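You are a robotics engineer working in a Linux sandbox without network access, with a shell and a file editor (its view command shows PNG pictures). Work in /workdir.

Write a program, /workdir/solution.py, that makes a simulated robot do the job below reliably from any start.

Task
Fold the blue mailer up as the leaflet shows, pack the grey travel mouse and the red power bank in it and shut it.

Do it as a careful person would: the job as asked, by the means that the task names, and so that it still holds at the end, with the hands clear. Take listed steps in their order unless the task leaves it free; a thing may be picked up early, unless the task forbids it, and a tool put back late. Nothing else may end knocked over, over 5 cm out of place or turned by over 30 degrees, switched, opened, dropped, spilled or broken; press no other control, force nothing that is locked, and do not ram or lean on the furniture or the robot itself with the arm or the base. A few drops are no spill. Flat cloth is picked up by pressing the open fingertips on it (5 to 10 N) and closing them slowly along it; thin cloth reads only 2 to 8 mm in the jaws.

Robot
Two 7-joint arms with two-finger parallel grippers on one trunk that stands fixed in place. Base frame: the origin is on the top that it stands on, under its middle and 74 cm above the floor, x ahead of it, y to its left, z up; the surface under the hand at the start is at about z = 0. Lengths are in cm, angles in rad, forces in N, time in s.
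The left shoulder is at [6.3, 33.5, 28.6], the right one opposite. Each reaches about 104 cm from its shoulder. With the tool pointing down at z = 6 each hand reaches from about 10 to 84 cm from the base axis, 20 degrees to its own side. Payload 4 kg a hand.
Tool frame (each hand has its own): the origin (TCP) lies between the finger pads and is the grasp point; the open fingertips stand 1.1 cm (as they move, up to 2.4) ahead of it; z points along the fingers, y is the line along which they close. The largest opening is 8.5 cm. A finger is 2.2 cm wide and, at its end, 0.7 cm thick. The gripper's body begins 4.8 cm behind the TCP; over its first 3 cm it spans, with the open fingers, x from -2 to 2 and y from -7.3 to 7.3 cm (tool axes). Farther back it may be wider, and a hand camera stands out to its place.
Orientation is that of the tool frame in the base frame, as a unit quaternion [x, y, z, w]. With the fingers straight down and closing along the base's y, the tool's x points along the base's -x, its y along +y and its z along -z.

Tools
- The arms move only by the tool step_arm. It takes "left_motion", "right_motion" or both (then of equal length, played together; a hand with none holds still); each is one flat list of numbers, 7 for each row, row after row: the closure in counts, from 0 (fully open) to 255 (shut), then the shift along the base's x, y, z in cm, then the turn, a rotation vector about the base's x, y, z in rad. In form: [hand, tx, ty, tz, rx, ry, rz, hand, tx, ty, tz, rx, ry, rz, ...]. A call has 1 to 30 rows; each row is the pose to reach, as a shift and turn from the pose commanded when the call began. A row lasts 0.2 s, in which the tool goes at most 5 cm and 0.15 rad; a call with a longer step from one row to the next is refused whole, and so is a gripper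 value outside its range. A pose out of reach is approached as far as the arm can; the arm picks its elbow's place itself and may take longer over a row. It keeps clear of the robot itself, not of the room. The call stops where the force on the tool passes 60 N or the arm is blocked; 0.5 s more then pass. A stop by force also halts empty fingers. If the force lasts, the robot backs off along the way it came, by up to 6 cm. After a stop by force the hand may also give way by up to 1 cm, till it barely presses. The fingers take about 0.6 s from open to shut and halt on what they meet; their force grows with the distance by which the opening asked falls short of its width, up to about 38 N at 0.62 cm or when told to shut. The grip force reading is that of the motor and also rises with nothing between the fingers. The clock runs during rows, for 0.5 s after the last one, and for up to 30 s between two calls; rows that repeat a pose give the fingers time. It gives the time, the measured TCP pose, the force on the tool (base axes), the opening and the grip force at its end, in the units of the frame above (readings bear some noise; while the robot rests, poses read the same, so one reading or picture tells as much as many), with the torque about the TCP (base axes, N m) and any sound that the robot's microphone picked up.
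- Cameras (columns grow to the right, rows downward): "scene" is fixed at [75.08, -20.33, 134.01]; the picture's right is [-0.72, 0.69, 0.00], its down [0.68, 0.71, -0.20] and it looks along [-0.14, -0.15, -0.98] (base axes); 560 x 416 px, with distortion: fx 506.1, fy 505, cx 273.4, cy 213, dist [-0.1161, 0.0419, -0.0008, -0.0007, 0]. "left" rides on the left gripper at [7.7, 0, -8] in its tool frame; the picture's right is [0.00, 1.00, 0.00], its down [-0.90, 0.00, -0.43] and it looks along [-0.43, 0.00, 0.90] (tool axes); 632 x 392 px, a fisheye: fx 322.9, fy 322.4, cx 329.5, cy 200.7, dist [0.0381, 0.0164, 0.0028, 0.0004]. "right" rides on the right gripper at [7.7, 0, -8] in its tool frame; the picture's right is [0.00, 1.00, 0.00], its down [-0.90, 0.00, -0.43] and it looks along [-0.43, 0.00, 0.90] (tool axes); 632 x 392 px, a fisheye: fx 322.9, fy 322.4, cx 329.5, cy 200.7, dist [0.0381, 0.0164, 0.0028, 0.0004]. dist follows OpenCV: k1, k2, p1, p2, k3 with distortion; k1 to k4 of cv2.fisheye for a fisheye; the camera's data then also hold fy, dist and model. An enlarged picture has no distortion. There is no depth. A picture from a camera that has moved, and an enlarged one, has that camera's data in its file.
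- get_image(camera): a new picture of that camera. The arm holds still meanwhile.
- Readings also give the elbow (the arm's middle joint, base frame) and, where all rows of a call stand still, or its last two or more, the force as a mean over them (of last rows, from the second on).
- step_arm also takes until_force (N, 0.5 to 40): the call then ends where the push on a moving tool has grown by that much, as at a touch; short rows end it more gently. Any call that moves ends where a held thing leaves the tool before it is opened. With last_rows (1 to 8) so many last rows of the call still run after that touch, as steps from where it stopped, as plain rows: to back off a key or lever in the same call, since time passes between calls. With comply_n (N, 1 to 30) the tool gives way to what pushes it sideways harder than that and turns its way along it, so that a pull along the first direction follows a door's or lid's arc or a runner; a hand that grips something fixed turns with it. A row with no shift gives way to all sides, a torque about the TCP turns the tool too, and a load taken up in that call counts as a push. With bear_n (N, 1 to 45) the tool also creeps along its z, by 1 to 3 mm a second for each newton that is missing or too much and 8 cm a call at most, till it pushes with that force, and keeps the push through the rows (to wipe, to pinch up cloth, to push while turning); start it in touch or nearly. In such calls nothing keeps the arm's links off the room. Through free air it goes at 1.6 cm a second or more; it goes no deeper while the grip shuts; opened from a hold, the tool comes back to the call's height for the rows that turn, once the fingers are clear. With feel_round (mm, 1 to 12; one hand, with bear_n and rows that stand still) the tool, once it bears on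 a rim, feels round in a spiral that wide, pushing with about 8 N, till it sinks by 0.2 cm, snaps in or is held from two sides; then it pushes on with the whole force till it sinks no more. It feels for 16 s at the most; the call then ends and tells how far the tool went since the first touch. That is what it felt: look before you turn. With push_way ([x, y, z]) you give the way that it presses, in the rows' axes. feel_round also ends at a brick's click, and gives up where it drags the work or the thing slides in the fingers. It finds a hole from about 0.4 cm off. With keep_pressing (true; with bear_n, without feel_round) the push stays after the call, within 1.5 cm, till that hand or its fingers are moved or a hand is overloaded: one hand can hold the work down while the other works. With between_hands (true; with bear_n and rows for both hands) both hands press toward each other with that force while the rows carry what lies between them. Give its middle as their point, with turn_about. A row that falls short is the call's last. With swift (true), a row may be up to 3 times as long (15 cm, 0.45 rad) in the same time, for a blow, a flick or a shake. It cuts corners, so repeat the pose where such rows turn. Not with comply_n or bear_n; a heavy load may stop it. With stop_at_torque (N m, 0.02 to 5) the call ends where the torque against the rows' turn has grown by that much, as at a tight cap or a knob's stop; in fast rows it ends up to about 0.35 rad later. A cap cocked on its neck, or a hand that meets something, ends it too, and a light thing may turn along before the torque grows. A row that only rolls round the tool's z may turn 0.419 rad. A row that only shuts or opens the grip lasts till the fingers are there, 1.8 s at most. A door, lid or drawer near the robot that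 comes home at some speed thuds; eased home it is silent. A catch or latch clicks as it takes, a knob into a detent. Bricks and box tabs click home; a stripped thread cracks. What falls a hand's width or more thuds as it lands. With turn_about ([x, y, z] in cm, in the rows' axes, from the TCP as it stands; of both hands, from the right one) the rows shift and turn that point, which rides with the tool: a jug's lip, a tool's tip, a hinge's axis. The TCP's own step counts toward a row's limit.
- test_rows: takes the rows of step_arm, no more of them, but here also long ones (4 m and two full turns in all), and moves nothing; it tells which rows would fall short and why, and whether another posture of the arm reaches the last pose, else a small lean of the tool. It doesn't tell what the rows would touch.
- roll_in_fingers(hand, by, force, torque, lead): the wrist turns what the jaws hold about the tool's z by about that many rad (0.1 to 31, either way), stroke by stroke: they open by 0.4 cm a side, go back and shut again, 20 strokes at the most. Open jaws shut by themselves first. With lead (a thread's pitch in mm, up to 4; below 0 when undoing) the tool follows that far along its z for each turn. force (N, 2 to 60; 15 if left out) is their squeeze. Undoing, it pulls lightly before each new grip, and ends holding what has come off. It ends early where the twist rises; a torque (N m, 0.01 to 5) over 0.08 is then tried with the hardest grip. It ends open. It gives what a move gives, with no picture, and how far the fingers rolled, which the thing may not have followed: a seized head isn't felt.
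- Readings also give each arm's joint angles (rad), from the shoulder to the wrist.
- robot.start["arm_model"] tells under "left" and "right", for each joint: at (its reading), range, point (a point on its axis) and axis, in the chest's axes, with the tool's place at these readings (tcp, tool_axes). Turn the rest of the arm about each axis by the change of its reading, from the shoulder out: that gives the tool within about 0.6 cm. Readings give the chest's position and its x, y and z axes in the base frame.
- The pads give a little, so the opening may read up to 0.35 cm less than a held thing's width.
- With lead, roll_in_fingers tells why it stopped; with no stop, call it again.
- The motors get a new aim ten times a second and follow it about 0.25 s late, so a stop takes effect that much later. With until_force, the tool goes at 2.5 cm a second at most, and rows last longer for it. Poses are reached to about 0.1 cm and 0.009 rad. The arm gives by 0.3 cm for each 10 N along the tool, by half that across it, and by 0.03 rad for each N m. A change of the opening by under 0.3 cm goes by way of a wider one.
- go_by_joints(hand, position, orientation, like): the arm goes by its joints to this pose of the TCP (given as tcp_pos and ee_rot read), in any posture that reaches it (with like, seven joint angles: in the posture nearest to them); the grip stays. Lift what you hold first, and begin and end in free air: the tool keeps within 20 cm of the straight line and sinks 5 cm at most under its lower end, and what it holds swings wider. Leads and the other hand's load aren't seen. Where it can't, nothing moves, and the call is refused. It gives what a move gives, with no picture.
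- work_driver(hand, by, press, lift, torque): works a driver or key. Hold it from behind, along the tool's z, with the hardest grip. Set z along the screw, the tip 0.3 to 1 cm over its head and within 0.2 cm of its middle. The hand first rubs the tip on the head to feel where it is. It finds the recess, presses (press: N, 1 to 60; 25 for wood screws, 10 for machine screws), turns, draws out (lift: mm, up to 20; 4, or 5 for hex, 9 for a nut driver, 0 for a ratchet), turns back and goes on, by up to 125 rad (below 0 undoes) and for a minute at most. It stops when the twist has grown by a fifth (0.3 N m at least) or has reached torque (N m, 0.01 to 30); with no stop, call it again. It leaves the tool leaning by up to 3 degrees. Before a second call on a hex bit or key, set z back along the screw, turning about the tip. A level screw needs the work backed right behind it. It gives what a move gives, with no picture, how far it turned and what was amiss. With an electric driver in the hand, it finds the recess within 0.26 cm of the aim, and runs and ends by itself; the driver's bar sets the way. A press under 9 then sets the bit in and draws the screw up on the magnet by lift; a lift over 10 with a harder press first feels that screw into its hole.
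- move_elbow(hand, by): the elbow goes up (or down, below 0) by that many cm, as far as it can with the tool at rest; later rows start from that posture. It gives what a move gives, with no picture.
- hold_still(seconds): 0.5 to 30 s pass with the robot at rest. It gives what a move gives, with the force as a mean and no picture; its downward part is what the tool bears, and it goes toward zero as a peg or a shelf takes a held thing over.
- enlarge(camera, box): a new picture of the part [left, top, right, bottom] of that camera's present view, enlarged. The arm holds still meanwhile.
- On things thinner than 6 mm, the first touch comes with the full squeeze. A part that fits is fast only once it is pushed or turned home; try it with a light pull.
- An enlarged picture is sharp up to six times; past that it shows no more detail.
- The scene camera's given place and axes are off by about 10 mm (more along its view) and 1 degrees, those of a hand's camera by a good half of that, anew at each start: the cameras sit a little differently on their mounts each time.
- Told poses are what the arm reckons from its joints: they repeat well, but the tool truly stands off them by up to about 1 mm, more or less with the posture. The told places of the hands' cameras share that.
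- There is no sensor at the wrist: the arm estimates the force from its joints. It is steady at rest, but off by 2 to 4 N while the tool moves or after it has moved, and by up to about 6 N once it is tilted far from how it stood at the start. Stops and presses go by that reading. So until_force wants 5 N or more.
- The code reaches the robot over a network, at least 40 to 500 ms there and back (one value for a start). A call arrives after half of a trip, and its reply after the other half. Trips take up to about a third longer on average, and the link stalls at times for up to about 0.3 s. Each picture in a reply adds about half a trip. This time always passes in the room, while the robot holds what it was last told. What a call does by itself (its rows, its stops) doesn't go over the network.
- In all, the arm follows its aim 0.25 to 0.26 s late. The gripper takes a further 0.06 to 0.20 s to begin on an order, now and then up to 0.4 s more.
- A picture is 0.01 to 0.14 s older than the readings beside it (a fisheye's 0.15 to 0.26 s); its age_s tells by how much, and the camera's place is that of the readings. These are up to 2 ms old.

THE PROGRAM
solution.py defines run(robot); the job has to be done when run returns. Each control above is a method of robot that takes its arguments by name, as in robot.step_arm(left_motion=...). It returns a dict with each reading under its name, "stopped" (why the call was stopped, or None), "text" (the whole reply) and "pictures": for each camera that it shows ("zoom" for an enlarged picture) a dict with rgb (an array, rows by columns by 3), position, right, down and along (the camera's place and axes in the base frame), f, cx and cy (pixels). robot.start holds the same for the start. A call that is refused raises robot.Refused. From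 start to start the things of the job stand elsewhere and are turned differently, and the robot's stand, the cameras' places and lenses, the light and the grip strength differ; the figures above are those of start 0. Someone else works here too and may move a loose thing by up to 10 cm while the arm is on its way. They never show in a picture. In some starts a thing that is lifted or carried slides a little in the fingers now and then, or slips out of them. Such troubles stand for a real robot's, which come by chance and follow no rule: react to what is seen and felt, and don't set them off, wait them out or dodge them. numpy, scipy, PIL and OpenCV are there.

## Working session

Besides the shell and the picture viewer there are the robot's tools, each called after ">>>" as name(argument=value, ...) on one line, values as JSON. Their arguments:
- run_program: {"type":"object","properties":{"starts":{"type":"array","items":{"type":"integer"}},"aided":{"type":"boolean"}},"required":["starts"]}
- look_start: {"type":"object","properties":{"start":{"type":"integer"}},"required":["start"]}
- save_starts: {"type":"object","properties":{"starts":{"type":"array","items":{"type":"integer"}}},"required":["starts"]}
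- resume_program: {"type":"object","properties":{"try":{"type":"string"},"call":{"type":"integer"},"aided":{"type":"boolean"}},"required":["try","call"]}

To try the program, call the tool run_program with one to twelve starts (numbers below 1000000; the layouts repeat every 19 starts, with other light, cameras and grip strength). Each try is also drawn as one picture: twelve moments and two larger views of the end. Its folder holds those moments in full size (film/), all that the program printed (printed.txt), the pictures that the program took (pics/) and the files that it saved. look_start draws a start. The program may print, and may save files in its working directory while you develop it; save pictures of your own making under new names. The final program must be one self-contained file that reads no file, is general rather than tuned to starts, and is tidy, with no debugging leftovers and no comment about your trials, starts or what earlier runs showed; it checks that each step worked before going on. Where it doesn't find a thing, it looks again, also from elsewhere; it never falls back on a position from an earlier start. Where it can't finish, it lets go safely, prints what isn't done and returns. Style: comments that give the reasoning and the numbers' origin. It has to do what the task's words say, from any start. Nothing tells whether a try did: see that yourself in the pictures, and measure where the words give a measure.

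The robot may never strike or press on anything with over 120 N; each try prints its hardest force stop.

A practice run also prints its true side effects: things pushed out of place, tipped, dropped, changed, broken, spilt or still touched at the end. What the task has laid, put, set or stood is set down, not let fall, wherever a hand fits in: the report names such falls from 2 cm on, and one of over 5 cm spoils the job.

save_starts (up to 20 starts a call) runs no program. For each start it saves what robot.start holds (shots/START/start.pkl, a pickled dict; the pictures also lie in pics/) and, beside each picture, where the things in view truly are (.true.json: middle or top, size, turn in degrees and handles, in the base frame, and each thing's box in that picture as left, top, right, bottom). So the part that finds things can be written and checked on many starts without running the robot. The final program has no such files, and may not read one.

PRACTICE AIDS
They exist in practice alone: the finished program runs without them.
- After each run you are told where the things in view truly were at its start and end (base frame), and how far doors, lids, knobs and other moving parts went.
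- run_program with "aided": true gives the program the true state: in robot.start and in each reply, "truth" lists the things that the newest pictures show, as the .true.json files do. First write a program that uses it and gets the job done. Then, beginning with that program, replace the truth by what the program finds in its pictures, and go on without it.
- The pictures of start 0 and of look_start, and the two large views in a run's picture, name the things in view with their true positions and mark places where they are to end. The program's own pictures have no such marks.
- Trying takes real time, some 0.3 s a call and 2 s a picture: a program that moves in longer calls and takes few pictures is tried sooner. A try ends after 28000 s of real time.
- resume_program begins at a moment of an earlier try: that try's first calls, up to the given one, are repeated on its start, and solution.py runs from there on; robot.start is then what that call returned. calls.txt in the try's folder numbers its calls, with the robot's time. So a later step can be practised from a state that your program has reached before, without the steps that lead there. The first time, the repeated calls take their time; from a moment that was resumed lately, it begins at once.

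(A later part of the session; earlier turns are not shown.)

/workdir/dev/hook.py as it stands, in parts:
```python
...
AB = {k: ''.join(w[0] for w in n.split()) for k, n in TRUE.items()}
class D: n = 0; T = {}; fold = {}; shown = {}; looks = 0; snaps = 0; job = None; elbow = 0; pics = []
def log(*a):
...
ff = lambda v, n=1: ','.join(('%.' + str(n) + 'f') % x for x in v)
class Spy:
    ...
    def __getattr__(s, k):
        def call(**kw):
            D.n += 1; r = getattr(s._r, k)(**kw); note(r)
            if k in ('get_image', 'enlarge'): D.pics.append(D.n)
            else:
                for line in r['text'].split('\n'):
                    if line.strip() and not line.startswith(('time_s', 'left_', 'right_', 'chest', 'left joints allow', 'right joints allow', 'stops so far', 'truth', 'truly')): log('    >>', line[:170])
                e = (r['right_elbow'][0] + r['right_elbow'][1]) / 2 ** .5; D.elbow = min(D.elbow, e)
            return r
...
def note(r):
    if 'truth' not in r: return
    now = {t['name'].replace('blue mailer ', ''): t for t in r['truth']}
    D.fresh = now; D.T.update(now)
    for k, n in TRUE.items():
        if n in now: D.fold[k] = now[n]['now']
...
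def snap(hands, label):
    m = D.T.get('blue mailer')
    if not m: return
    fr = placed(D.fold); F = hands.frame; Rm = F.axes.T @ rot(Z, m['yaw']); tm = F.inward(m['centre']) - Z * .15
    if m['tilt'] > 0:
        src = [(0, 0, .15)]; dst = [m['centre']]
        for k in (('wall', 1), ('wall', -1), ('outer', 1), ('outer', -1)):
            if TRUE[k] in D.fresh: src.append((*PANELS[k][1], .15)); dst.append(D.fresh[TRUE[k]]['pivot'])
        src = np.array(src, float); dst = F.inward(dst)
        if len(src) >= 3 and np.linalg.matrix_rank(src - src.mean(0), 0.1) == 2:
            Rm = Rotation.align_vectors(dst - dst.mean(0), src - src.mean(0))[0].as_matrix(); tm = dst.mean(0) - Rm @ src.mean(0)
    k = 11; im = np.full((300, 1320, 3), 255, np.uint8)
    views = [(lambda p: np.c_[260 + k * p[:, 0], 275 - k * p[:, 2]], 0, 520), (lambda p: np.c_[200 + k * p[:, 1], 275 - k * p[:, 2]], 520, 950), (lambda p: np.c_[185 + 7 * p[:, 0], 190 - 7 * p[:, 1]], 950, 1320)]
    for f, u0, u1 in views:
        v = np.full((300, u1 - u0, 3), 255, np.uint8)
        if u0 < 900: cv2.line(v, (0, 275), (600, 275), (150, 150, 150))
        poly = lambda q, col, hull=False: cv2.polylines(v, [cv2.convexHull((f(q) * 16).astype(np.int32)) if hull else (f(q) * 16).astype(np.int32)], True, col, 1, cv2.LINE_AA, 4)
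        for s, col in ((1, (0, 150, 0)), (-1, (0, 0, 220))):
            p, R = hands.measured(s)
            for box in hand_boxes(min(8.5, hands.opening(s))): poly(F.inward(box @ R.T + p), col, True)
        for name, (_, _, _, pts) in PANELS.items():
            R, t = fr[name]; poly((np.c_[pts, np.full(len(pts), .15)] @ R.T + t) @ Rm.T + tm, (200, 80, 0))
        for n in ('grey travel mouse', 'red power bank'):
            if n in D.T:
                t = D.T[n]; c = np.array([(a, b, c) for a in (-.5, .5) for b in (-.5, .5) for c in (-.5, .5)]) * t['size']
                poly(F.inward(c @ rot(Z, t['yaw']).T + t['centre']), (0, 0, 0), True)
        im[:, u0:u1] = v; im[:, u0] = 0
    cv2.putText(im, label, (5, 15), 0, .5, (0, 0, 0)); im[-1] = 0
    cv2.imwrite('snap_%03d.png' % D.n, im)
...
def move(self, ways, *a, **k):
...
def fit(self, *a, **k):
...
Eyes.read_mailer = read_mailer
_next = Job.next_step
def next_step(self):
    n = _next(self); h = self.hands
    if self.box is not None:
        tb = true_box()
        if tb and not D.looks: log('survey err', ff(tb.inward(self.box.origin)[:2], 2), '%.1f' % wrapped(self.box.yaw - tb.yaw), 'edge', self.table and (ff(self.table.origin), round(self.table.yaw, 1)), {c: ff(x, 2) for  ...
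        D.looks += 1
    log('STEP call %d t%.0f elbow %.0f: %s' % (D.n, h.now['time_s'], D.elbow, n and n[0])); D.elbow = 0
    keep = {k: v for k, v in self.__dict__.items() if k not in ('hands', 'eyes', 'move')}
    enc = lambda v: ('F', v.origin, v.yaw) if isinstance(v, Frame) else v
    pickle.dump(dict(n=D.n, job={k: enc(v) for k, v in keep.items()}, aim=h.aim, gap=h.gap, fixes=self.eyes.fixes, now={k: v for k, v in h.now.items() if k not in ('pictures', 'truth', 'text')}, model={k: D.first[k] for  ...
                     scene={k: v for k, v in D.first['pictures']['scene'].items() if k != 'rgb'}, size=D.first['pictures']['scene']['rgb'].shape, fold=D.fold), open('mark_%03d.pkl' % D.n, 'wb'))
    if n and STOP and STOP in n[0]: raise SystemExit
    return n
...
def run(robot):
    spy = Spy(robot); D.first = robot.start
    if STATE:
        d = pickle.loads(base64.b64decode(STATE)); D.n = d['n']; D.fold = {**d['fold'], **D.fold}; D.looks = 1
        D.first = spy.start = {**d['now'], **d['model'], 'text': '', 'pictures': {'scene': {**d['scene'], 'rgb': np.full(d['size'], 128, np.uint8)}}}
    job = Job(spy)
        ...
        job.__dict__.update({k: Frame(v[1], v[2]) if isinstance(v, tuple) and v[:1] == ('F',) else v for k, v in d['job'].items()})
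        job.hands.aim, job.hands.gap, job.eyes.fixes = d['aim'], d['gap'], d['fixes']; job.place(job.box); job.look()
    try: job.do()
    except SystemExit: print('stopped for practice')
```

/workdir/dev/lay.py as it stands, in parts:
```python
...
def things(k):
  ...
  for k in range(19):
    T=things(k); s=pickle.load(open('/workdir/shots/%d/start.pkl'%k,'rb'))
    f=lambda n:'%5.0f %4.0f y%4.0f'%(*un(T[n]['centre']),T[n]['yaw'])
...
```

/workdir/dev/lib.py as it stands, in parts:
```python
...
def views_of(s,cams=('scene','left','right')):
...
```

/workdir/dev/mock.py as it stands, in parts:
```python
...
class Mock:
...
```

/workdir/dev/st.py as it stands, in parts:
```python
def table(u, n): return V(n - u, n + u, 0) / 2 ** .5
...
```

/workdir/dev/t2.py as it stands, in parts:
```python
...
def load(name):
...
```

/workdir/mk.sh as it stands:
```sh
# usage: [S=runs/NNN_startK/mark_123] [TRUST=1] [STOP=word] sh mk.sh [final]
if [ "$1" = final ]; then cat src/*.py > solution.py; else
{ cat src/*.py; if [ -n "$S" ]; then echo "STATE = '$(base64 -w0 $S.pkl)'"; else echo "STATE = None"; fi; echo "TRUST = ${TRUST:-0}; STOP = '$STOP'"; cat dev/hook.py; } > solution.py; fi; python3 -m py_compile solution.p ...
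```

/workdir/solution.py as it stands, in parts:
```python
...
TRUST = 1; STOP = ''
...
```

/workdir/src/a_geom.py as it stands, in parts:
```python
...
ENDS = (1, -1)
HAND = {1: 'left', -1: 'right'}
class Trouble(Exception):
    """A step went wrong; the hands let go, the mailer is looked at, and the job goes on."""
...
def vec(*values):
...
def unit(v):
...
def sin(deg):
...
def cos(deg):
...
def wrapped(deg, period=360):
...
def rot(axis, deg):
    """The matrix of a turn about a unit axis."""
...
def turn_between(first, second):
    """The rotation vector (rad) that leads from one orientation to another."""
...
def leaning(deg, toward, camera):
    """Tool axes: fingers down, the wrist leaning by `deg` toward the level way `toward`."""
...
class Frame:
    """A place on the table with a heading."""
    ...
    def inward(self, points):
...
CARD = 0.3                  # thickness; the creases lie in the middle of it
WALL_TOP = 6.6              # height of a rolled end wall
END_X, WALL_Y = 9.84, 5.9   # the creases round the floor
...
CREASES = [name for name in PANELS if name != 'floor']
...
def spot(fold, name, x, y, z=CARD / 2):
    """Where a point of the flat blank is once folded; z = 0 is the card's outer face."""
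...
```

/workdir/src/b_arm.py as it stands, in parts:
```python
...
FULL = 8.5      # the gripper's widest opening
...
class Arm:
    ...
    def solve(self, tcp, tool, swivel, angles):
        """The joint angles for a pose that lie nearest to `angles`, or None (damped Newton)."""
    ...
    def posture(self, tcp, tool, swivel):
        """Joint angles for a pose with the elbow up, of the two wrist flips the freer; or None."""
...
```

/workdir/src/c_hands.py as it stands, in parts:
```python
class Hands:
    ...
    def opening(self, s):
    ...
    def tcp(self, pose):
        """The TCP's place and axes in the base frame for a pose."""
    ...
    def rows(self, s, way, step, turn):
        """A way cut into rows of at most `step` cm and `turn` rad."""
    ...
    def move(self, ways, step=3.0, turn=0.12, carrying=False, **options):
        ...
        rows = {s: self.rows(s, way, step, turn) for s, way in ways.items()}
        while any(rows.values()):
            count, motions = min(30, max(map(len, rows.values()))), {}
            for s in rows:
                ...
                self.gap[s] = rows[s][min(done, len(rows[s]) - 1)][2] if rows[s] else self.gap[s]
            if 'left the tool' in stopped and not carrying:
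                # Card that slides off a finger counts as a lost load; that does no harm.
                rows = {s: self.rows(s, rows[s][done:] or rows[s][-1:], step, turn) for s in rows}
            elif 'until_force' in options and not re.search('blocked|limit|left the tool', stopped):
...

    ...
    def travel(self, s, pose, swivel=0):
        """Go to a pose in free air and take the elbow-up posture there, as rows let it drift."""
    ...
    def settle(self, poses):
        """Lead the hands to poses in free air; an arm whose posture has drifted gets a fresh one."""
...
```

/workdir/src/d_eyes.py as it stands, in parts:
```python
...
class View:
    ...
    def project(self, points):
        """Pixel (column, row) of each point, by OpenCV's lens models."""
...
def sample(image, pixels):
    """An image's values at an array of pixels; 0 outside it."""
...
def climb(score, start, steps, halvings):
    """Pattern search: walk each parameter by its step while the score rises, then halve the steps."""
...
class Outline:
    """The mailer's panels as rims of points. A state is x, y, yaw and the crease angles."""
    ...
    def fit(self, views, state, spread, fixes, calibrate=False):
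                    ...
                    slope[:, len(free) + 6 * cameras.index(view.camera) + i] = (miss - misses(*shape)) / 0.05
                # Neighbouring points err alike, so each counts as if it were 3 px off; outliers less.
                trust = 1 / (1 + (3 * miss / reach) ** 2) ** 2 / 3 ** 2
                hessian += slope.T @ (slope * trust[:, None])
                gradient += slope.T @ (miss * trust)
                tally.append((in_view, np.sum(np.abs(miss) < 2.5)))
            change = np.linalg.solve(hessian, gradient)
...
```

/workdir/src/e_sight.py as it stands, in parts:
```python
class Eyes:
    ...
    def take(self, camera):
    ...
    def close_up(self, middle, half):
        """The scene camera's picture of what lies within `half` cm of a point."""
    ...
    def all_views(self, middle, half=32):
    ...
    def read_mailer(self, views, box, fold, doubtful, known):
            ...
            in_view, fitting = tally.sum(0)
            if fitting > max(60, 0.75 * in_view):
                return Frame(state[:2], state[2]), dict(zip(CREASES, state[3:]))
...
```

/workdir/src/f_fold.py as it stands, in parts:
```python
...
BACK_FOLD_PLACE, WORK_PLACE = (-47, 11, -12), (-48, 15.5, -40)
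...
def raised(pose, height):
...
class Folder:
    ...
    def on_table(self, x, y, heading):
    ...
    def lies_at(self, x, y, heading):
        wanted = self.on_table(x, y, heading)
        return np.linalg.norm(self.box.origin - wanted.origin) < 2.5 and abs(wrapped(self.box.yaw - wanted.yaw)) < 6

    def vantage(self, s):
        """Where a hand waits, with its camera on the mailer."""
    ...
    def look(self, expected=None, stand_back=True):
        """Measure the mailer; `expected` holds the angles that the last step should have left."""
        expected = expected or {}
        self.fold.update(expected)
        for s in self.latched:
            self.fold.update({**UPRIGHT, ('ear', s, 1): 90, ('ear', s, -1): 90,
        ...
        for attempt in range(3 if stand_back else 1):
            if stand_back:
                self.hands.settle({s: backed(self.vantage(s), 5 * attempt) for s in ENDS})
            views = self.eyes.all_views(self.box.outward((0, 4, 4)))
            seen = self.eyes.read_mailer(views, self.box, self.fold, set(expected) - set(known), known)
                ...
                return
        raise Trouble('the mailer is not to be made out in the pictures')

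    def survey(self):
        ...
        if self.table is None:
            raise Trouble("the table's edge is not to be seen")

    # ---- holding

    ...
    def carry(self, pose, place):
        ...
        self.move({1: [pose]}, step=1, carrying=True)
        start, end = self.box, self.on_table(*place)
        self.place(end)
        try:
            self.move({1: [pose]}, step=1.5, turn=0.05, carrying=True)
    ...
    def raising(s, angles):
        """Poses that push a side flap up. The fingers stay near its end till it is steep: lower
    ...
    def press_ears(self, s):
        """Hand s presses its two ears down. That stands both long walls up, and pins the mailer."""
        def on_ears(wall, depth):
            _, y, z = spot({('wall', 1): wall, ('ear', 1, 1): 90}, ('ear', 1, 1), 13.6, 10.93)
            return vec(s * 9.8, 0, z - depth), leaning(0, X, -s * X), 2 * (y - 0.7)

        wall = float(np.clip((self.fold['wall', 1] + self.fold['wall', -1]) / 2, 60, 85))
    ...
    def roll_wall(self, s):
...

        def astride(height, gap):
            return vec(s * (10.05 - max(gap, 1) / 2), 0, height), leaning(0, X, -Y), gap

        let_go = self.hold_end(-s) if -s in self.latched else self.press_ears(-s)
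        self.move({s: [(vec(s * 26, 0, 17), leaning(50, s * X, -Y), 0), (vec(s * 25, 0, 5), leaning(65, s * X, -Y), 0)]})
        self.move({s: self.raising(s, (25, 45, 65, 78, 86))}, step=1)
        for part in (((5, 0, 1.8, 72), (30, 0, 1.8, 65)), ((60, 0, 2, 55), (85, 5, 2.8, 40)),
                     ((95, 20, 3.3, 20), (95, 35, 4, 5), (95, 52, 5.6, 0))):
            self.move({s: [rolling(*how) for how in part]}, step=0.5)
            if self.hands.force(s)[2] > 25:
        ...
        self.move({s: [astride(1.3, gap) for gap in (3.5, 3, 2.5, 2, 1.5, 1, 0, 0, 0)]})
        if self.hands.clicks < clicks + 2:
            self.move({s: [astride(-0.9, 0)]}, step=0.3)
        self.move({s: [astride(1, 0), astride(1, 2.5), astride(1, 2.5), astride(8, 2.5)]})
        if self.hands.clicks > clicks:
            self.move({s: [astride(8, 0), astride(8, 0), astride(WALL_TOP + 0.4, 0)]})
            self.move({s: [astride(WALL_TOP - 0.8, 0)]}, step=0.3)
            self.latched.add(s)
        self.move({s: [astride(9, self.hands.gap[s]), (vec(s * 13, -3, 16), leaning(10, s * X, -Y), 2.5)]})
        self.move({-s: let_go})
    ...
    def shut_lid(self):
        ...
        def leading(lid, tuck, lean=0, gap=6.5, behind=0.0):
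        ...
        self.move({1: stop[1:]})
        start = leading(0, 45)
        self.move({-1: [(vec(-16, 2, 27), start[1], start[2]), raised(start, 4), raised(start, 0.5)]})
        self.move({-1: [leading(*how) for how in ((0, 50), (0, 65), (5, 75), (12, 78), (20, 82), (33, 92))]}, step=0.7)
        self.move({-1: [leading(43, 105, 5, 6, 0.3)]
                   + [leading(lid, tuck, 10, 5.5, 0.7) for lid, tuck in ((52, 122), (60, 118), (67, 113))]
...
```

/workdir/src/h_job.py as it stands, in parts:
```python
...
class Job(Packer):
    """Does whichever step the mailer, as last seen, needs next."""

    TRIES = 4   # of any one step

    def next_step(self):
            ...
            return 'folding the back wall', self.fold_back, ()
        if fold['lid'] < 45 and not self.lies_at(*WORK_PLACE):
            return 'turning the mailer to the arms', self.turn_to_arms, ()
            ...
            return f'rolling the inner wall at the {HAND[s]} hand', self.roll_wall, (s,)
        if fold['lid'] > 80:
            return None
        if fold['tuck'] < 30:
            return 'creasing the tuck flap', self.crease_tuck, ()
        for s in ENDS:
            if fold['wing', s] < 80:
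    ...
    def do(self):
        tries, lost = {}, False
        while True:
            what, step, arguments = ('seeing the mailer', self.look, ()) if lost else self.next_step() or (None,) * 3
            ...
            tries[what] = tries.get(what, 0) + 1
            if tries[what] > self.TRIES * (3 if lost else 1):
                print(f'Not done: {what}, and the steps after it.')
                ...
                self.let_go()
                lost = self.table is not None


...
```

```bash
cd /workdir; cat > src/g_pack.py <<'EOF'
# ------------------------------------------------------------------------------- packing

def redness(view):
    red, green, blue = view.rgb.transpose(2, 0, 1)
    return np.clip(((red + 5) / (np.maximum(green, blue) + 5) - 1.35) * 3, 0, 1)


def greyness(view):
    """Against the beige table, grey plastic is a sixth bluer and about 0.7 times as bright."""
    red, green, blue = cv2.GaussianBlur(view.rgb, (0, 0), 0.7).transpose(2, 0, 1)
    tint, light = (blue + 3) / (red + 3), green / view.table_light
    cues = [(tint - 1.04) * 18, (1.5 - tint) * 6, (light - 0.25) * 8, (0.97 - light) * 8,
            (0.17 - np.abs((green + 3) / (red + 3) - 1.05)) * 15]
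    return np.clip(np.min(cues, axis=0), 0, 1)


class Thing:
    """A thing to pack. In its own frame, x runs across it and y along it."""

    def __init__(self, name, size, roundness, colour, slot):
        self.name, self.size, self.roundness, self.colour, self.slot = name, size, roundness, colour, slot
        self.place = self.first_place = None
        self.packed = False

    def rim(self, grown=0.0, scale=1.0):
        """Its outline from above, a superellipse."""
        round_trip = np.radians(np.arange(0, 360, 7.5))
        circle = np.c_[np.cos(round_trip), np.sin(round_trip)]
        return np.sign(circle) * np.abs(circle) ** self.roundness * (vec(*self.size[:2]) / 2 * scale + grown)

    def hull(self):
        """Points round its body; the rounder it is, the more it narrows toward the top."""
        layers = ((0.15, 1), (0.5, 1), (0.8, 1 - 0.4 * self.roundness ** 2), (1, 1 - self.roundness ** 2))
        return np.vstack([np.c_[self.rim(0, scale), np.full(48, self.size[2] * height)] for height, scale in layers])

    def find(self, views, middle, reach):
        """Its place within `reach` cm of a point, or None: a patch of its colour, size and shape."""
        cell, maps = 0.4, [self.colour(view) * view.open for view in views]
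        steps = np.arange(-reach - 8, reach + 8, cell)
        grid = np.stack(np.meshgrid(middle[0] + steps, middle[1] + steps, [0.6 * self.size[2]]), -1)[:, :, 0]
        flat = [(sample(image, view.project(grid)), sample(view.open, view.project(grid)))
                for image, view in zip(maps, views)]
        near = np.hypot(*np.meshgrid(steps, steps)) < reach
        best = (0.3, None)
        for yaw in range(0, 180, 15):
            inner, outer = np.zeros((2, 41, 41), np.float32)
            for mask, grown in ((inner, 0), (outer, 1.6)):
                corners = self.rim(grown) @ rot(Z, yaw)[:2, :2].T / cell + 20
                cv2.fillPoly(mask, [np.round(corners * 8).astype(np.int32)], 1, shift=3)
            inner, ring = inner / inner.sum(), (outer - inner) / (outer - inner).sum()
            # Filled inside and empty all round, as a mean over the views that show the spot.
            shown = sum(cv2.filter2D(clear, -1, inner) for _, clear in flat)
            score = sum(cv2.filter2D(image, -1, inner - ring) for image, _ in flat) / np.maximum(shown, 1) * near
            if score.max() > best[0]:
                best = (score.max(), np.r_[grid[np.unravel_index(score.argmax(), score.shape)][:2], yaw])
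        if best[1] is None:
            return None
        hull = self.hull()

        def cover(state):
            points, total = Frame(state[:2], state[2]).outward(hull), 0.0
            for image, view in zip(maps, views):
                mask = np.zeros(image.shape, np.uint8)
                pixels = np.clip(view.project(points), -2000, 2000)
                cv2.fillConvexPoly(mask, cv2.convexHull(np.round(pixels * 8).astype(np.int32)), 1, shift=3)
                total += float((image[mask > 0] - 0.35 * view.open[mask > 0]).sum())
            return total

        state = climb(cover, best[1], vec(0.4, 0.4, 8), 4)[0]
        return Frame(state[:2], state[2])


# In the box the hand leans to the front, clear of the tuck flap that hangs over it. Its knuckles
# (7.3 cm a side) keep it within 2.4 cm of the middle, so the mouse is then pushed aside.
PACK_LEAN, GRIP_HEIGHT, CARRY_HEIGHT = 25, 0.7, 2.5


class Packer(Folder):
    def __init__(self, robot):
        super().__init__(robot)
        self.mouse = Thing('grey travel mouse', (5.4, 9.4, 2.2), 0.8, greyness, -2.3)
        self.bank = Thing('red power bank', (4.2, 6.6, 1.8), 0.2, redness, 2.4)
        self.clearing = None

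    def survey(self):
        views = super().survey()
        # Where the flat blank lay, the table is known to be free.
        self.clearing = self.box.outward((0, 6.5, 0))
        for thing in (self.mouse, self.bank):
            thing.place = thing.first_place = thing.find(views, self.clearing, 48)

    def unpacked(self):
        return [thing for thing in (self.mouse, self.bank) if not thing.packed]

    def room_to_mailer(self, balls):
        """The least distance between these balls and the box with its upright lid."""
        walls = [(x, y, z) for x in np.arange(-10, 11, 2) for y in (-6, 6) for z in (2, 6)]
        lid = [(x, 6, z) for x in np.arange(-8, 9, 4) for z in (10, 14)]
        rims = self.eyes.outline.points(np.r_[self.box.origin[:2], self.box.yaw, [self.fold[n] for n in CREASES]])[0]
        points = np.vstack([rims[::2], self.box.outward(walls + lid)])
        return (np.linalg.norm(balls[:, None, :3] - points, axis=2) - balls[:, 3:]).min()

    def rate(self, s, way):
        """How good a way is for hand s (below 0: not to be taken), and the swivel to start it with."""
        arm, best = self.hands.arms[s], (-99, 0)
        poses = [way[0]] + [(a[0] + (b[0] - a[0]) * t, Rotation.from_rotvec(turn_between(a[1], b[1]) * t).as_matrix()
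                             @ a[1], b[2]) for a, b in zip(way, way[1:]) for t in (1 / 3, 2 / 3, 1)]
        # Farther back than the things lay, the leaflet may stand.
        back = max(self.table.inward(place.origin)[1] for place in (self.mouse.first_place, self.bank.first_place)
                   if place is not None) + 3
        for swivel in (0, 25):
            angles, room, clear, beyond = arm.posture(*self.hands.tcp(way[0]), swivel), 25, 4, 0
            for pose in poses:
                angles = None if angles is None else arm.solve(*self.hands.tcp(pose), swivel, angles)
                if angles is None:
                    break
                balls = arm.balls(angles, pose[2])
                low = balls[balls[:, 2] < 22]
                room, clear = min(room, arm.room(angles)), min(clear, self.room_to_mailer(balls))
                beyond = max(beyond, np.max(self.table.inward(low[:, :3])[:, 1] + low[:, 3] - 0.3 * low[:, 2] - back,
                                            initial=0))
            else:
                score = min(room - 4, 4 * (clear - 1))
                best = max(best, (score if score < 0 else 40 + score + room / 3 - 3 * beyond - swivel / 10, swivel))
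        return best

    def locate(self, thing):
        """Look for a thing where it was last seen, then all over the table, then from above."""
        last = self.clearing if thing.place is None else thing.place.origin
        place = thing.find(self.eyes.all_views(last, 20), last, 14)
        if place is None:
            place = thing.find([self.eyes.take(camera) for camera in self.eyes.fixes], self.clearing, 48)
        for side in (-1, 1) if place is None else ():
            across = self.box.axes.T @ self.table.axes @ X
            above = self.box.inward(self.clearing) + vec(0, 0, 33) + (side - 0.3) * 13 * across
            self.hands.settle({1: self.vantage(1)})
            self.hands.travel(-1, (above, leaning(0, X, -Y), FULL))
            place = place or thing.find([self.eyes.take('right'), self.eyes.take('scene')], self.clearing, 48)
        if place is None:
            raise Trouble(f'the {thing.name} is not to be seen')
        thing.place, thing.first_place = place, thing.first_place or place

    def still_there(self, thing, s):
        """Look again from close by. False if the thing has been moved since the way was planned."""
        before = thing.place
        views = [self.eyes.close_up(before.origin, 20), self.eyes.take(HAND[s])]
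        thing.place = thing.find(views, before.origin, 14)
        if thing.place is None:
            thing.place = before
            raise Trouble(f'the {thing.name} is no longer to be seen')
        return np.linalg.norm(thing.place.origin - before.origin) < 2 and abs(wrapped(thing.place.yaw - before.yaw, 180)) < 20

    def in_box(self, thing):
        x, y, _ = self.box.inward(thing.place.origin)
        return abs(x) < 7.5 and abs(y) < 4

    def draw_out(self, thing, goal):
        """Other gear stands too close to the mouse for the jaws: a fingertip laid on its far slope
        slides it out onto the free table, as one moves a mouse."""
        def way():
            start, end = self.box.inward(thing.place.origin), self.box.inward(goal)
            toward = unit(end - start)
            axes = leaning(40, toward, -toward)
            # The fingertips' low edge goes 1 cm beyond its middle and 0.1 cm into its back.
            touch = start - toward + Z * (thing.size[2] - 0.1) + 1.1 * axes[:, 0]
            drawn = touch + end - start
            return [(touch + 5 * toward + 11 * Z, axes, 0), (touch + 1.5 * Z, axes, 0), (touch, axes, 0),
                    (drawn, axes, 0), (drawn + 9 * Z, axes, 0)]

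        while self.rate(-1, way())[0] < 0:
            if np.linalg.norm(goal - thing.place.origin) < 7:
                raise Trouble(f'there is no room to slide the {thing.name} out')
            goal = goal + 2 * unit(thing.place.origin - goal)
        self.reach_over(-1, way()[0], self.rate(-1, way())[1])
        if self.still_there(thing, -1):
            _, over, touch, drawn, clear = way()
            self.move({-1: [over]})
            self.move({-1: [touch]}, step=0.4)
            self.move({-1: [drawn]}, step=1)
            self.move({-1: [clear]})
            thing.place = Frame(goal, thing.place.yaw)

    def reach_over(self, s, pose, swivel):
        """Go to a pose beside the box, passing above the lid if that is in between."""
        here = self.hands.pose(s)
        beside = [self.room_to_mailer(np.c_[self.box.outward(np.linspace(here[0], pose[0], 12) + Z * up), np.full(12, 11)])
                  for up in (0, 8)]
        if min(beside) > 0:
            self.move({s: [(here[0], here[1], pose[2])]})
            self.hands.travel(s, pose, swivel)
            return
        self.move({s: [(vec(*here[0][:2], 30), here[1], pose[2])]})
        self.hands.travel(s, (vec(*pose[0][:2], 30), pose[1], pose[2]), swivel)
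        self.move({s: [pose]})

    def fetching(self, thing, s, quarter, lean, roll):
        """The way from above a thing, low round the box's end, to where it is lifted over the wall.

        `quarter` picks the side of the thing that the camera is on; `roll` the way round the hand turns.
        """
        heading = thing.place.yaw - self.box.yaw + 90 * quarter
        camera, width = rot(Z, heading) @ -Y, thing.size[quarter % 2]
        middle, axes = self.box.inward(thing.place.origin), leaning(lean, camera, camera)
        # The pads' middle, 1.1 cm behind the tips, meets the thing's middle.
        tip = middle + Z * (GRIP_HEIGHT + 1.1 * abs(sin(lean))) + 0.5 * axes[:, 2] * (1, 1, 0)
        wide, tight = min(FULL, width + 2.4), width - 0.8
        way = [(tip + 9 * Z, axes, wide), (tip, axes, wide), (tip + CARRY_HEIGHT * Z, axes, tight)]
        side = 1 if middle[0] > 0 or (s > 0 and middle[1] > 6) else -1
        stops = [vec(side * 21, max(13, middle[1] - 5), 0)] if middle[1] > 6 else []
        turn = wrapped(-heading) + 360 * roll
        stops += [vec(side * 22, 3, 0), vec(side * 21, -5.5, 0)]
        for stop, share in zip(stops, np.linspace(0, 1, len(stops) + 1)[1:]):
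            camera = rot(Z, heading + share * turn) @ -Y
            way.append((stop + Z * (tip[2] + CARRY_HEIGHT), leaning(lean, camera, camera), tight))
        return way

    def pack(self, thing):
        self.locate(thing)
        if self.in_box(thing):
            thing.packed = True
            return
        outward = unit(self.clearing - thing.first_place.origin)
        if thing is self.mouse and (thing.place.origin - thing.first_place.origin) @ outward < 6:
            self.draw_out(thing, thing.first_place.origin + 12 * outward)
            return
        plans = []
        for s in ENDS:
            for quarter in range(4) if thing is self.bank else (0, 2):
                for lean in (25, 12, 0, -12):
                    heading = wrapped(thing.place.yaw - self.box.yaw + 90 * quarter)
                    for roll in (0, int(np.sign(heading))) if abs(heading) > 120 else (0,):
                        score, swivel = self.rate(s, self.fetching(thing, s, quarter, lean, roll))
                        # Better are a lean that needn't change in the box, and a grip on the long sides.
                        plans.append((score + (lean / 4 - 4 * (quarter % 2)) * (score > 0), swivel, s, quarter, lean, roll))
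        score, swivel, s, *how = max(plans)
        if score < 0:
            raise Trouble(f'no hand gets at the {thing.name}')
        self.reach_over(s, self.fetching(thing, s, *how)[0], swivel)
        yaw = thing.place.yaw
        if self.still_there(thing, s):
            thing.place = Frame(thing.place.origin, yaw + wrapped(thing.place.yaw - yaw, 180))
            self.put_in(thing, s, self.fetching(thing, s, *how), how[1])
        else:
            self.move({s: [raised(self.hands.pose(s), 12)]})

    def put_in(self, thing, s, way, lean):
        over, down, lifted, *round_box = way
        tight, shut = lifted[2], (down[0], down[1], lifted[2])
        self.move({s: [over, raised(down, 3)]})
        self.move({s: [down, shut, shut]}, step=1.5)
        if abs(self.hands.opening(s) - tight - 0.75) > 0.5:
            raise Trouble(f'the fingers missed the {thing.name}')
        axes = leaning(PACK_LEAN, -Y, -Y)
        # Leaning more than it was picked up with, the thing hangs nose down by this much.
        droop = thing.size[1] / 2 * sin(PACK_LEAN - lean)
        floor = CARD + GRIP_HEIGHT + 1.1 * sin(PACK_LEAN) * (lean > 6)
        high, side = WALL_TOP + down[0][2] + droop + 1.2, np.sign(round_box[-1][0][0])
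        try:
            self.move({s: [lifted] + round_box}, carrying=True)
            self.check_hold(thing, s, tight)
            self.move({s: [(vec(side * 17, -5.5, high), axes, tight), (vec(thing.slot, -5.5, high), axes, tight),
                           (vec(thing.slot, 0, high), axes, tight), (vec(thing.slot, 0.3, floor + droop + 1), axes, tight)]},
                      step=2.5, carrying=True)
            self.check_hold(thing, s, tight)
        except Trouble:
            thing.place = Frame(self.box.outward(self.hands.pose(s, measured=True)[0]))
            raise
        # Its nose meets the floor first, and it swivels level between the pads.
        seat, thing.place = vec(thing.slot, 0.3, floor), Frame(self.box.outward((thing.slot, 0, 0)))
        loose = tight + 1.6
        self.move({s: [(seat, axes, tight)]}, step=0.4)
        self.move({s: [(seat, axes, loose), (seat, axes, loose), (seat + vec(0, -1, 3.5), axes, loose)]}, step=1.5)
        if thing is self.mouse:
            self.move({s: [(vec(2.6, -0.7, 4.5), axes, 0), (vec(2.6, 0.3, floor), axes, 0)]}, step=2)
            self.move({s: [(vec(-1.0, 0.3, floor), axes, 0), (vec(0, -0.7, 4.5), axes, 0)]}, step=1)
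        gap = self.hands.gap[s]
        self.move({s: [(vec(0, -3.5, 10), axes, gap), (vec(s * 12, -8, 18), axes, gap)]})
        self.look()

    def check_hold(self, thing, s, tight):
        if self.hands.opening(s) < tight + 0.25:
            raise Trouble(f'the {thing.name} slipped out of the fingers')


EOF
python3 - <<'EOF'
def sub(p,*pairs):
    s=open(p).read()
    for a,b in pairs:
        assert a in s,(p,a); s=s.replace(a,b)
    open(p,'w').write(s)
sub('src/c_hands.py',
("        while any(rows.values()):\n","        slides = 0\n        while any(rows.values()):\n"),
("            if 'left the tool' in stopped and not carrying:\n                # Card that slides off a finger counts as a lost load; that does no harm.\n",
 "            if 'left the tool' in stopped and not carrying and slides < 3:\n                # Card that slides off a finger counts as a lost load; that does no harm.\n                slides += 1\n"))
sub('src/d_eyes.py',
("""                # Neighbouring points err alike, so each counts as if it were 3 px off; outliers less.
                trust = 1 / (1 + (3 * miss / reach) ** 2) ** 2 / 3 ** 2
""","""                # Neighbouring points err alike, so each counts as if it were 3 px off, or 0.3 cm
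                # where that is more; outliers count less.
                slack = np.maximum(3, 0.3 * view.picture['f'] / np.linalg.norm(shape[0][found] - view.eye, axis=1))
                trust = 1 / (1 + (3 * miss / reach) ** 2) ** 2 / slack ** 2
"""),("np.sum(np.abs(miss) < 2.5)","np.sum(np.abs(miss) < slack)"))
sub('src/e_sight.py',("max(60, 0.75 * in_view)","max(60, 0.72 * in_view)"))
sub('src/f_fold.py',
("""        raise Trouble('the mailer is not to be made out in the pictures')
""","""        if stand_back:
            raise Trouble('the mailer is not to be made out in the pictures')
"""),
('''"""Measure the mailer; `expected` holds the angles that the last step should have left."""''',
 '''"""Measure the mailer; `expected` holds the angles that the last step should have left.

        Without `stand_back` the hands stay at their work, and may hide too much for a measure.
        """'''),
("""            raise Trouble("the table's edge is not to be seen")
""","""            raise Trouble("the table's edge is not to be seen")
        return near + views[:1]
"""),
("        start, end = self.box, self.on_table(*place)\n        self.place(end)\n","        self.place(self.on_table(*place))\n"),
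("""            return vec(s * 9.8, 0, z - depth), leaning(0, X, -s * X), 2 * (y - 0.7)
""","""            return vec(s * 9.8, 0, z - depth), leaning(np.interp(wall, (78, 92), (0, 9)), -Y, -s * X), 2 * (y - 0.7)
"""),
('''That stands both long walls up, and pins the mailer."""''','''That stands both long walls up, and pins the mailer.

        An ear meets the floor with its wall at 92 degrees, where the back wall's top edge would be
        in the way of the wall that is rolled. So the hand ends tilted, its back finger 0.5 cm higher.
        """'''),
("""        self.move({s: [(vec(s * 26, 0, 17), leaning(50, s * X, -Y), 0), (vec(s * 25, 0, 5), leaning(65, s * X, -Y), 0)]})
        self.move({s: self.raising(s, (25, 45, 65, 78, 86))}, step=1)
        for part in (((5, 0, 1.8, 72), (30, 0, 1.8, 65)), ((60, 0, 2, 55), (85, 5, 2.8, 40)),
                     ((95, 20, 3.3, 20), (95, 35, 4, 5), (95, 52, 5.6, 0))):
""","""        parts = [((5, 0, 1.8, 72), (30, 0, 1.8, 65)), ((60, 0, 2, 55), (85, 5, 2.8, 40)),
                 ((95, 20, 3.3, 20), (95, 35, 4, 5), (95, 52, 5.6, 0))]
        self.move({s: [(vec(s * 26, 0, 17), leaning(50, s * X, -Y), 0), (vec(s * 25, 0, 5), leaning(65, s * X, -Y), 0)]})
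        if self.fold['top', s] + self.fold['inner', s] < 45:
            self.move({s: self.raising(s, (25, 45, 65, 78, 86))}, step=1)
        else:
            # An inner wall that is bent already is taken between the open fingers.
            self.move({s: [raised(spanning(15), 1.5)] + [spanning(angle) for angle in (30, 45, 60, 75, 88)]}, step=1)
            parts[:2] = [((85, 5, 2.8, 40),)]
        for part in parts:
"""),
("""        def astride(height, gap):
""","""        def spanning(outer):
            finger = spot({('outer', s): outer}, ('outer', s), s * (END_X + 4.7), 0, -0.3)
            return finger + 4 * vec(-s * cos(60), 0, sin(60)), leaning(60, s * X, -Y), 8

        def astride(height, gap):
"""),
("""        if self.hands.clicks < clicks + 2:
            self.move({s: [astride(-0.9, 0)]}, step=0.3)
""","""        if self.hands.clicks < clicks + 2:
            self.move({s: [astride(-0.9, 0)]}, step=0.3)
        if self.hands.clicks == clicks and -s not in self.latched:
            # The back wall may still be in the way: the other hand eases off, and the drag is repeated.
            self.move({s: [astride(1.6, 0)]}, step=1)
            self.move({-s: [raised(self.hands.pose(-s, measured=True), 0.6)]})
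            self.move({s: [astride(-0.9, 0)]}, step=0.3)
"""),
("""        start = leading(0, 45)
        self.move({-1: [(vec(-16, 2, 27), start[1], start[2]), raised(start, 4), raised(start, 0.5)]})
        self.move({-1: [leading(*how) for how in ((0, 50), (0, 65), (5, 75), (12, 78), (20, 82), (33, 92))]}, step=0.7)
""","""        lid = max(0.0, self.fold['lid'])
        start = leading(lid, min(45, self.fold['tuck']))
        self.move({-1: [(vec(-16, 2, 27), start[1], start[2]), raised(start, 4), raised(start, 0.5)]})
        self.move({-1: [leading(max(lid, angle), tuck) for angle, tuck
                        in ((0, 50), (0, 65), (5, 75), (12, 78), (20, 82), (33, 92))]}, step=0.7)
"""))
sub('src/h_job.py',
("    TRIES = 4   # of any one step\n","    TRIES, TROUBLES = 4, 7   # of any one step, and in all\n"),
("""        if fold['lid'] > 80:
            return None
""","""        if fold['lid'] > 80:
            return None
        if fold['lid'] > 25 and not self.unpacked():
            return 'shutting the lid', self.shut_lid, ()
"""),
("        if fold['lid'] < 45 and not self.lies_at(*WORK_PLACE):","        if fold['lid'] < 25 and not self.lies_at(*WORK_PLACE):"),
("        tries, lost = {}, False\n","        tries, troubles, lost = {}, 0, False\n"),
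("            if tries[what] > self.TRIES * (3 if lost else 1):","            if troubles > self.TROUBLES or tries[what] > self.TRIES * (2 if lost or step == self.pack else 1):"),
("                lost = self.table is not None\n","                troubles, lost = troubles + 1, self.table is not None\n"))
sub('src/f_fold.py',("np.linalg.norm(self.box.origin - wanted.origin) < 2.5 and abs(wrapped(self.box.yaw - wanted.yaw)) < 6","np.linalg.norm(self.box.origin - wanted.origin) < 3.5 and abs(wrapped(self.box.yaw - wanted.yaw)) < 8"))
sub('dev/hook.py',
("            D.n += 1; r = getattr","            D.calls += 1\n            if D.calls > 450 or time.time() - D.t0 > LIMIT * 60: raise SystemExit\n            D.n += 1; r = getattr"),
("class D: n = 0;","class D: calls = 0; t0 = time.time(); n = 0;"),
("if k not in ('hands', 'eyes', 'move')}","if k not in ('hands', 'eyes', 'move', 'mouse', 'bank')}"),
("aim=h.aim,","things=[(t.packed, [p and (p.origin, p.yaw) for p in (t.place, t.first_place)]) for t in (self.mouse, self.bank)], aim=h.aim,"),
("job.place(job.box); job.look()","""job.place(job.box)
        for t, (packed, ps) in zip((job.mouse, job.bank), d.get('things', [])): t.packed = packed; t.place, t.first_place = [p and Frame(*p) for p in ps]
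        if job.clearing is None: job.clearing = Frame((55.2, -37.3), 103).outward((0, 6.5, 0))
        job.look()"""),
("_next = Job.next_step\n","""_find = Thing.find
def find(self, views, middle, reach):
    t = time.time(); got = _find(self, views, middle, reach); T = D.T.get(self.name)
    log('FIND %d %s %.1fs' % (D.n, self.name, time.time() - t), got and '%s y%.0f' % (ff(got.origin[:2]), got.yaw), T and 'true %s y%.0f t%s' % (ff(T['centre']), T['yaw'] + 90 * ('bank' in self.name), T['tilt']))
    return got
Thing.find = find
_next = Job.next_step
"""))
sub('mk.sh',('echo "TRUST = ${TRUST:-0};','echo "LIMIT = ${LIMIT:-35}; TRUST = ${TRUST:-0};'))
EOF
cat > dev/t5.py <<'EOF'
from lib import *
for k in range(19):
    s=pickle.load(open('/workdir/shots/%d/start.pkl'%k,'rb')); T=things(k); V=views_of(s); m=T['blue mailer']; B=Frame(m['centre'],m['yaw'])
    fx={c:np.zeros(6) for c in ('scene','left','right')}; Outline().fit(V,np.r_[B.origin[:2],B.yaw,np.zeros(len(CREASES))],np.r_[.01,.01,.01,np.zeros(len(CREASES))],fx,True)
    out=[]
    for t in (Thing('grey travel mouse', (5.4, 9.4, 2.2), 0.8, greyness, -2.3),Thing('red power bank', (4.2, 6.6, 1.8), 0.2, redness, 2.4)):
        for vs in (V,V[:1]):
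            p=t.find(vs,B.outward((0,6.5,0)),48); q=T[t.name]
            out.append('None' if p is None else '%.1f y%.0f'%(np.linalg.norm(p.origin[:2]-q['centre'][:2]),wrapped(p.yaw-q['yaw']-90*('bank' in t.name),180)))
    print(k,*['%-12s'%o for o in out])
EOF
cd dev; time python3 t5.py
```

```text
0 0.2 y5       0.4 y10      0.2 y-5      0.2 y-5     
1 0.3 y1       0.1 y5       0.5 y0       0.3 y1      
2 0.6 y3       0.4 y-9      0.4 y3       0.3 y3      
3 0.8 y-6      1.1 y-14     0.5 y-3      0.5 y-1     
4 0.7 y3       0.3 y7       0.5 y1       0.3 y-3     
5 0.4 y2       0.1 y2       0.2 y-1      0.4 y3      
6 0.3 y2       0.3 y-3      0.4 y2       0.5 y2      
7 0.3 y1       0.5 y2       0.3 y-8      0.8 y-1     
8 0.2 y-1      0.5 y-12     0.6 y1       0.5 y1      
9 0.5 y2       0.4 y-3      0.5 y4       0.2 y-3     
10 0.3 y-3      0.3 y-3      0.4 y2       0.1 y2      
11 54.9 y-70    0.4 y0       0.1 y4       0.1 y-4     
12 48.9 y10     0.1 y-8      0.2 y-2      0.1 y1      
13 0.5 y5       0.3 y-2      0.3 y1       0.5 y1      
14 0.5 y1       0.4 y1       0.4 y2       0.2 y0      
15 0.4 y0       0.1 y-2      0.4 y-1      0.3 y0      
16 0.4 y3       0.3 y4       0.4 y2       0.1 y2      
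17 0.4 y-1      0.3 y5       0.3 y-2      0.6 y0      
18 0.4 y2       0.3 y2       0.4 y4       0.3 y0      
real	0m30.236s
user	0m30.036s
sys	0m0.200s
```

```bash
cd /workdir; python3 - <<'EOF'
def sub(p,*pairs):
    s=open(p).read()
    for a,b in pairs:
        assert a in s,(p,a); s=s.replace(a,b)
    open(p,'w').write(s)
sub('src/g_pack.py',
("def find(self, views, middle, reach):","def find(self, views, table, middle, reach):"),
("        near = np.hypot(*np.meshgrid(steps, steps)) < reach\n","        near = (np.hypot(*np.meshgrid(steps, steps)) < reach) & (table.inward(grid)[..., 1] > 1)\n"),
("thing.find(views, self.clearing, 48)","thing.find(views, self.table, self.clearing, 48)"),
("(last, 20), last, 14)","(last, 20), self.table, last, 14)"),
("for camera in self.eyes.fixes], self.clearing, 48)","for camera in self.eyes.fixes], self.table, self.clearing, 48)"),
("            place = place or thing.find([self.eyes.take('right'), self.eyes.take('scene')], self.clearing, 48)\n","            views = [self.eyes.take('right'), self.eyes.take('scene')]\n            place = place or thing.find(views, self.table, self.clearing, 48)\n"),
("thing.find(views, before.origin, 14)","thing.find(views, self.table, before.origin, 14)"))
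sub('dev/hook.py',("def find(self, views, middle, reach):","def find(self, views, table, middle, reach):\n    pickle.dump([(v.camera, {k: x for k, x in v.picture.items() if k != 'rgb'}, v.eye, v.axes, cv2.imencode('.png', v.picture['rgb'])[1], cv2.imencode('.png', v.open.astype(np.uint8))[1]) for v in views], open('find_%03d.pkl' % D.n, 'wb'))"),("_find(self, views, middle, reach)","_find(self, views, table, middle, reach)"))
sub('dev/t5.py',("t.find(vs,B","t.find(vs,Frame(vec(1,1,0)*32.2/2**.5,135),B"),("range(19)","(11,12)"),("'%.1f y%.0f'%(","'%.0f,%.0f %.1f y%.0f'%(*un(p.origin),"))
EOF
cat > dev/mock2.py <<'EOF'
import sys; sys.argv+=['x']*4
from mock import *
for k in range(19):
    st=pickle.load(open('/workdir/shots/%d/start.pkl'%k,'rb')); T=things(k); m=Mock(st); j=Job(m)
    j.table=Frame(vec(1,1,0)*32.2/2**.5,135); j.clearing=Frame(T['blue mailer']['centre'],T['blue mailer']['yaw']).outward((0,6.5,0)); j.place(j.on_table(*WORK_PLACE))
    for n in CREASES: j.fold[n]=90
    j.fold.update(lid=0,tuck=50)
    for t in (j.mouse,j.bank): t.place=t.first_place=Frame(T[t.name]['centre'],T[t.name]['yaw']+90*(t is j.bank))
    for s in ENDS: j.hands.travel(s,j.vantage(s))
    j.look=lambda *a:j.hands.settle({s:j.vantage(s) for s in ENDS}); j.locate=lambda t:0; j.still_there=lambda *a:True; j.check_hold=lambda *a:0
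    out=[]; pi=j.put_in; ra=j.rate; sc=[]
    def rate(*a): r=ra(*a); sc.append(r); return r
    def put(thing,s,way,lean):
        out.append('%s lean%d sc%.0f n%d'%(HAND[s][0],lean,max(sc)[0],sum(x[0]>0 for x in sc))); j.hands.opening=lambda s:way[2][2]+.75; pi(thing,s,way,lean)
    j.put_in=put; j.rate=rate; t0=time.time()
    for t in (j.mouse,j.mouse,j.bank):
        m.worst={}; sc.clear()
        try: j.pack(t)
        except Trouble as e: out.append(str(e))
        out.append(' '.join('[%s %.0f %s]'%(h[0],w[0],w[3]) for h,w in m.worst.items() if w[0]<8)+'|')
    print(k,*out,'%.0fs'%(time.time()-t0),flush=True)
EOF
cd dev; python3 t5.py; timeout 400 python3 mock2.py
```

```text
11 -46,-30 54.9 y-70 -89,3 0.4 y0 -44,0 0.1 y4 -43,0 0.1 y-4
12 -52,-30 48.9 y10 -90,1 0.1 y-8 -39,4 0.2 y-2 -39,4 0.1 y1
0 | r lean25 sc60 n8 | the left arm has no posture for the pose wanted | 6s
1 | r lean25 sc60 n8 | l lean25 sc57 n9 [l -99 put_in:15]| 6s
2 | r lean25 sc60 n8 | the left arm has no posture for the pose wanted | 5s
3 | r lean12 sc60 n8 | l lean25 sc55 n9 [l -99 put_in:15]| 8s
4 | r lean25 sc60 n8 | the left arm has no posture for the pose wanted | 5s
5 | r lean25 sc60 n8 | r lean25 sc54 n4 | 5s
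6 | r lean25 sc60 n8 | r lean25 sc55 n10 | 6s
7 | r lean25 sc60 n8 | l lean0 sc59 n9 [l -99 put_in:15]| 9s
8 | r lean25 sc60 n8 | l lean25 sc60 n6 [l -99 put_in:15]| 6s
9 | r lean25 sc60 n8 | the left arm has no posture for the pose wanted | 6s
10 | r lean25 sc60 n8 | r lean25 sc59 n7 | 5s
11 | r lean25 sc60 n8 | the left arm has no posture for the pose wanted | 5s
12 | r lean12 sc60 n8 | l lean0 sc55 n14 [l -99 put_in:15]| 7s
13 | r lean25 sc60 n8 | the left arm has no posture for the pose wanted | 5s
14 | r lean25 sc60 n8 | l lean0 sc60 n10 [l -99 put_in:15]| 8s
15 | r lean25 sc60 n8 | the left arm has no posture for the pose wanted | 7s
16 | r lean25 sc60 n8 | the left arm has no posture for the pose wanted | 5s
17 | r lean25 sc60 n8 | l lean25 sc60 n10 [l -99 put_in:15]| 6s
18 | r lean25 sc60 n8 | r lean25 sc52 n3 | 6s
```

```bash
cd /workdir; python3 - <<'EOF'
def sub(p,*pairs):
    s=open(p).read()
    for a,b in pairs:
        assert a in s,(p,a); s=s.replace(a,b)
    open(p,'w').write(s)
sub('src/g_pack.py',
("        near = (np.hypot(*np.meshgrid(steps, steps)) < reach) & (table.inward(grid)[..., 1] > 1)\n",
"""        # Pictures on the upright leaflet seem to lie far back on the table; there a patch counts less.
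        near = np.interp(table.inward(grid)[..., 1], (0, 2, 46, 62), (0, 1, 1, 0))
        near *= np.hypot(*np.meshgrid(steps, steps)) < reach
"""))
EOF
cat > dev/mock3.py <<'EOF'
import sys; sys.argv+=['x']*4
from mock import *
for k in range(19):
    st=pickle.load(open('/workdir/shots/%d/start.pkl'%k,'rb')); T=things(k); m=Mock(st); j=Job(m)
    j.table=Frame(vec(1,1,0)*32.2/2**.5,135); j.place(j.on_table(*WORK_PLACE))
    for n in CREASES: j.fold[n]=90
    j.fold.update(lid=0,tuck=50)
    for t in (j.mouse,j.bank): t.place=t.first_place=Frame(T[t.name]['centre'],T[t.name]['yaw']+90*(t is j.bank))
    t=j.bank; P=[]
    for q in range(4):
        for lean in (40,25,12,0,-12,-25):
            h=wrapped(t.place.yaw-j.box.yaw+90*q)
            for roll in (0,int(np.sign(h))) if abs(h)>120 else (0,):
                sc,sw=j.rate(-1,j.fetching(t,-1,q,lean,roll)); P.append((round(sc),q,round(h),lean,sw))
    print(k,j.box.inward(t.place.origin).round()[:2],sorted(P)[::-1][:5],flush=True)
EOF
cd dev; python3 t5.py; timeout 400 python3 mock3.py
```

```text
11 -89,3 0.6 y5 -89,3 0.4 y0 -44,0 0.1 y4 -43,0 0.1 y-4
12 -90,2 0.3 y-8 -90,1 0.1 y-8 -39,4 0.2 y-2 -39,4 0.1 y1
0 [-12.  19.] [(50, 1, -42, 25, 0), (44, 3, 138, -25, 25), (44, 1, -42, 40, 0), (37, 1, -42, 12, 0), (33, 3, 138, -12, 25)]
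1 [-12.  23.] [(52, 2, -8, 25, 0), (47, 0, 172, -25, 25), (46, 2, -8, 40, 0), (21, 1, -98, 40, 0), (-3, 2, -8, 12, 0)]
2 [-9. 17.] [(47, 0, 157, -12, 25), (43, 1, -113, -12, 0), (0, 0, 157, -25, 25), (-1, 2, -23, 25, 0), (-1, 1, -113, 40, 0)]
3 [-12.  18.] [(42, 2, -177, -12, 25), (37, 3, -87, 25, 0), (32, 3, -87, 40, 0), (29, 1, 93, -25, 25), (-1, 3, -87, 12, 0)]
4 [-7. 13.] [(33, 3, 159, 0, 0), (24, 0, -111, 40, 0), (23, 3, 159, 0, 25), (-1, 2, 69, -12, 0), (-1, 0, -111, 25, 0)]
5 [-17.  24.] [(48, 2, -56, 25, 0), (45, 3, 34, 40, 0), (44, 2, -56, 40, 0), (43, 3, 34, 25, 0), (39, 0, 124, -25, 25)]
6 [-10.  18.] [(52, 2, -41, 25, 0), (44, 2, -41, 40, 0), (42, 2, -41, 12, 0), (42, 0, 139, -25, 25), (37, 1, -131, -12, 0)]
7 [-2. 18.] [(44, 2, -147, -12, 25), (40, 3, -57, 25, 0), (40, 2, -147, -25, 25), (35, 1, 123, -25, 25), (0, 3, -57, 12, 0)]
8 [-15.  23.] [(51, 3, -28, 25, 0), (47, 3, -28, 40, 0), (40, 1, 152, -25, 25), (11, 2, -118, 40, 0), (-1, 3, -28, 12, 0)]
9 [-8. 16.] [(50, 2, -143, -12, 0), (48, 3, -53, 25, 0), (47, 1, 127, -12, 0), (46, 3, -53, 12, 0), (41, 1, 127, -25, 25)]
10 [-21.  22.] [(59, 2, 1, 25, 0), (51, 2, 1, 40, 0), (48, 2, 1, 12, 0), (48, 0, -179, -12, 0), (47, 0, -179, -25, 25)]
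11 [-7. 16.] [(25, 2, 153, -12, 25), (24, 3, -117, -12, 0), (-2, 3, -117, 0, 0), (-2, 2, 153, 0, 0), (-2, 1, 63, 0, 0)]
12 [-2. 15.] [(24, 0, -165, -12, 25), (23, 3, 105, 12, 0), (19, 3, 105, -12, 0), (16, 1, -75, 12, 0), (11, 3, 105, -25, 0)]
13 [-9. 22.] [(40, 2, -169, -25, 25), (36, 3, -79, 40, 0), (-2, 3, -79, 25, 0), (-2, 2, -169, -12, 0), (-2, 0, 11, 25, 0)]
14 [-3. 17.] [(46, 2, 143, -12, 0), (45, 3, -127, -12, 0), (-1, 3, -127, -25, 25), (-1, 2, 143, -25, 25), (-1, 0, -37, 12, 25)]
15 [-10.  15.] [(44, 0, -143, -12, 0), (37, 3, 127, -12, 0), (37, 1, -53, 12, 0), (0, 0, -143, 0, 0), (-1, 3, 127, 0, 0)]
16 [-9. 15.] [(35, 0, -142, -12, 0), (29, 3, 128, -12, 0), (28, 1, -52, 12, 0), (-1, 3, 128, 0, 0), (-1, 1, -52, 0, 0)]
17 [-10.  20.] [(45, 0, -5, 12, 0), (44, 2, 175, -25, 25), (39, 2, 175, -12, 25), (31, 3, -95, 40, 0), (-2, 3, -95, 25, 0)]
18 [-15.  21.] [(47, 3, -61, 25, 0), (43, 1, 119, -25, 25), (42, 3, -61, 40, 0), (41, 2, -151, -25, 25), (33, 3, -61, 12, 0)]
```

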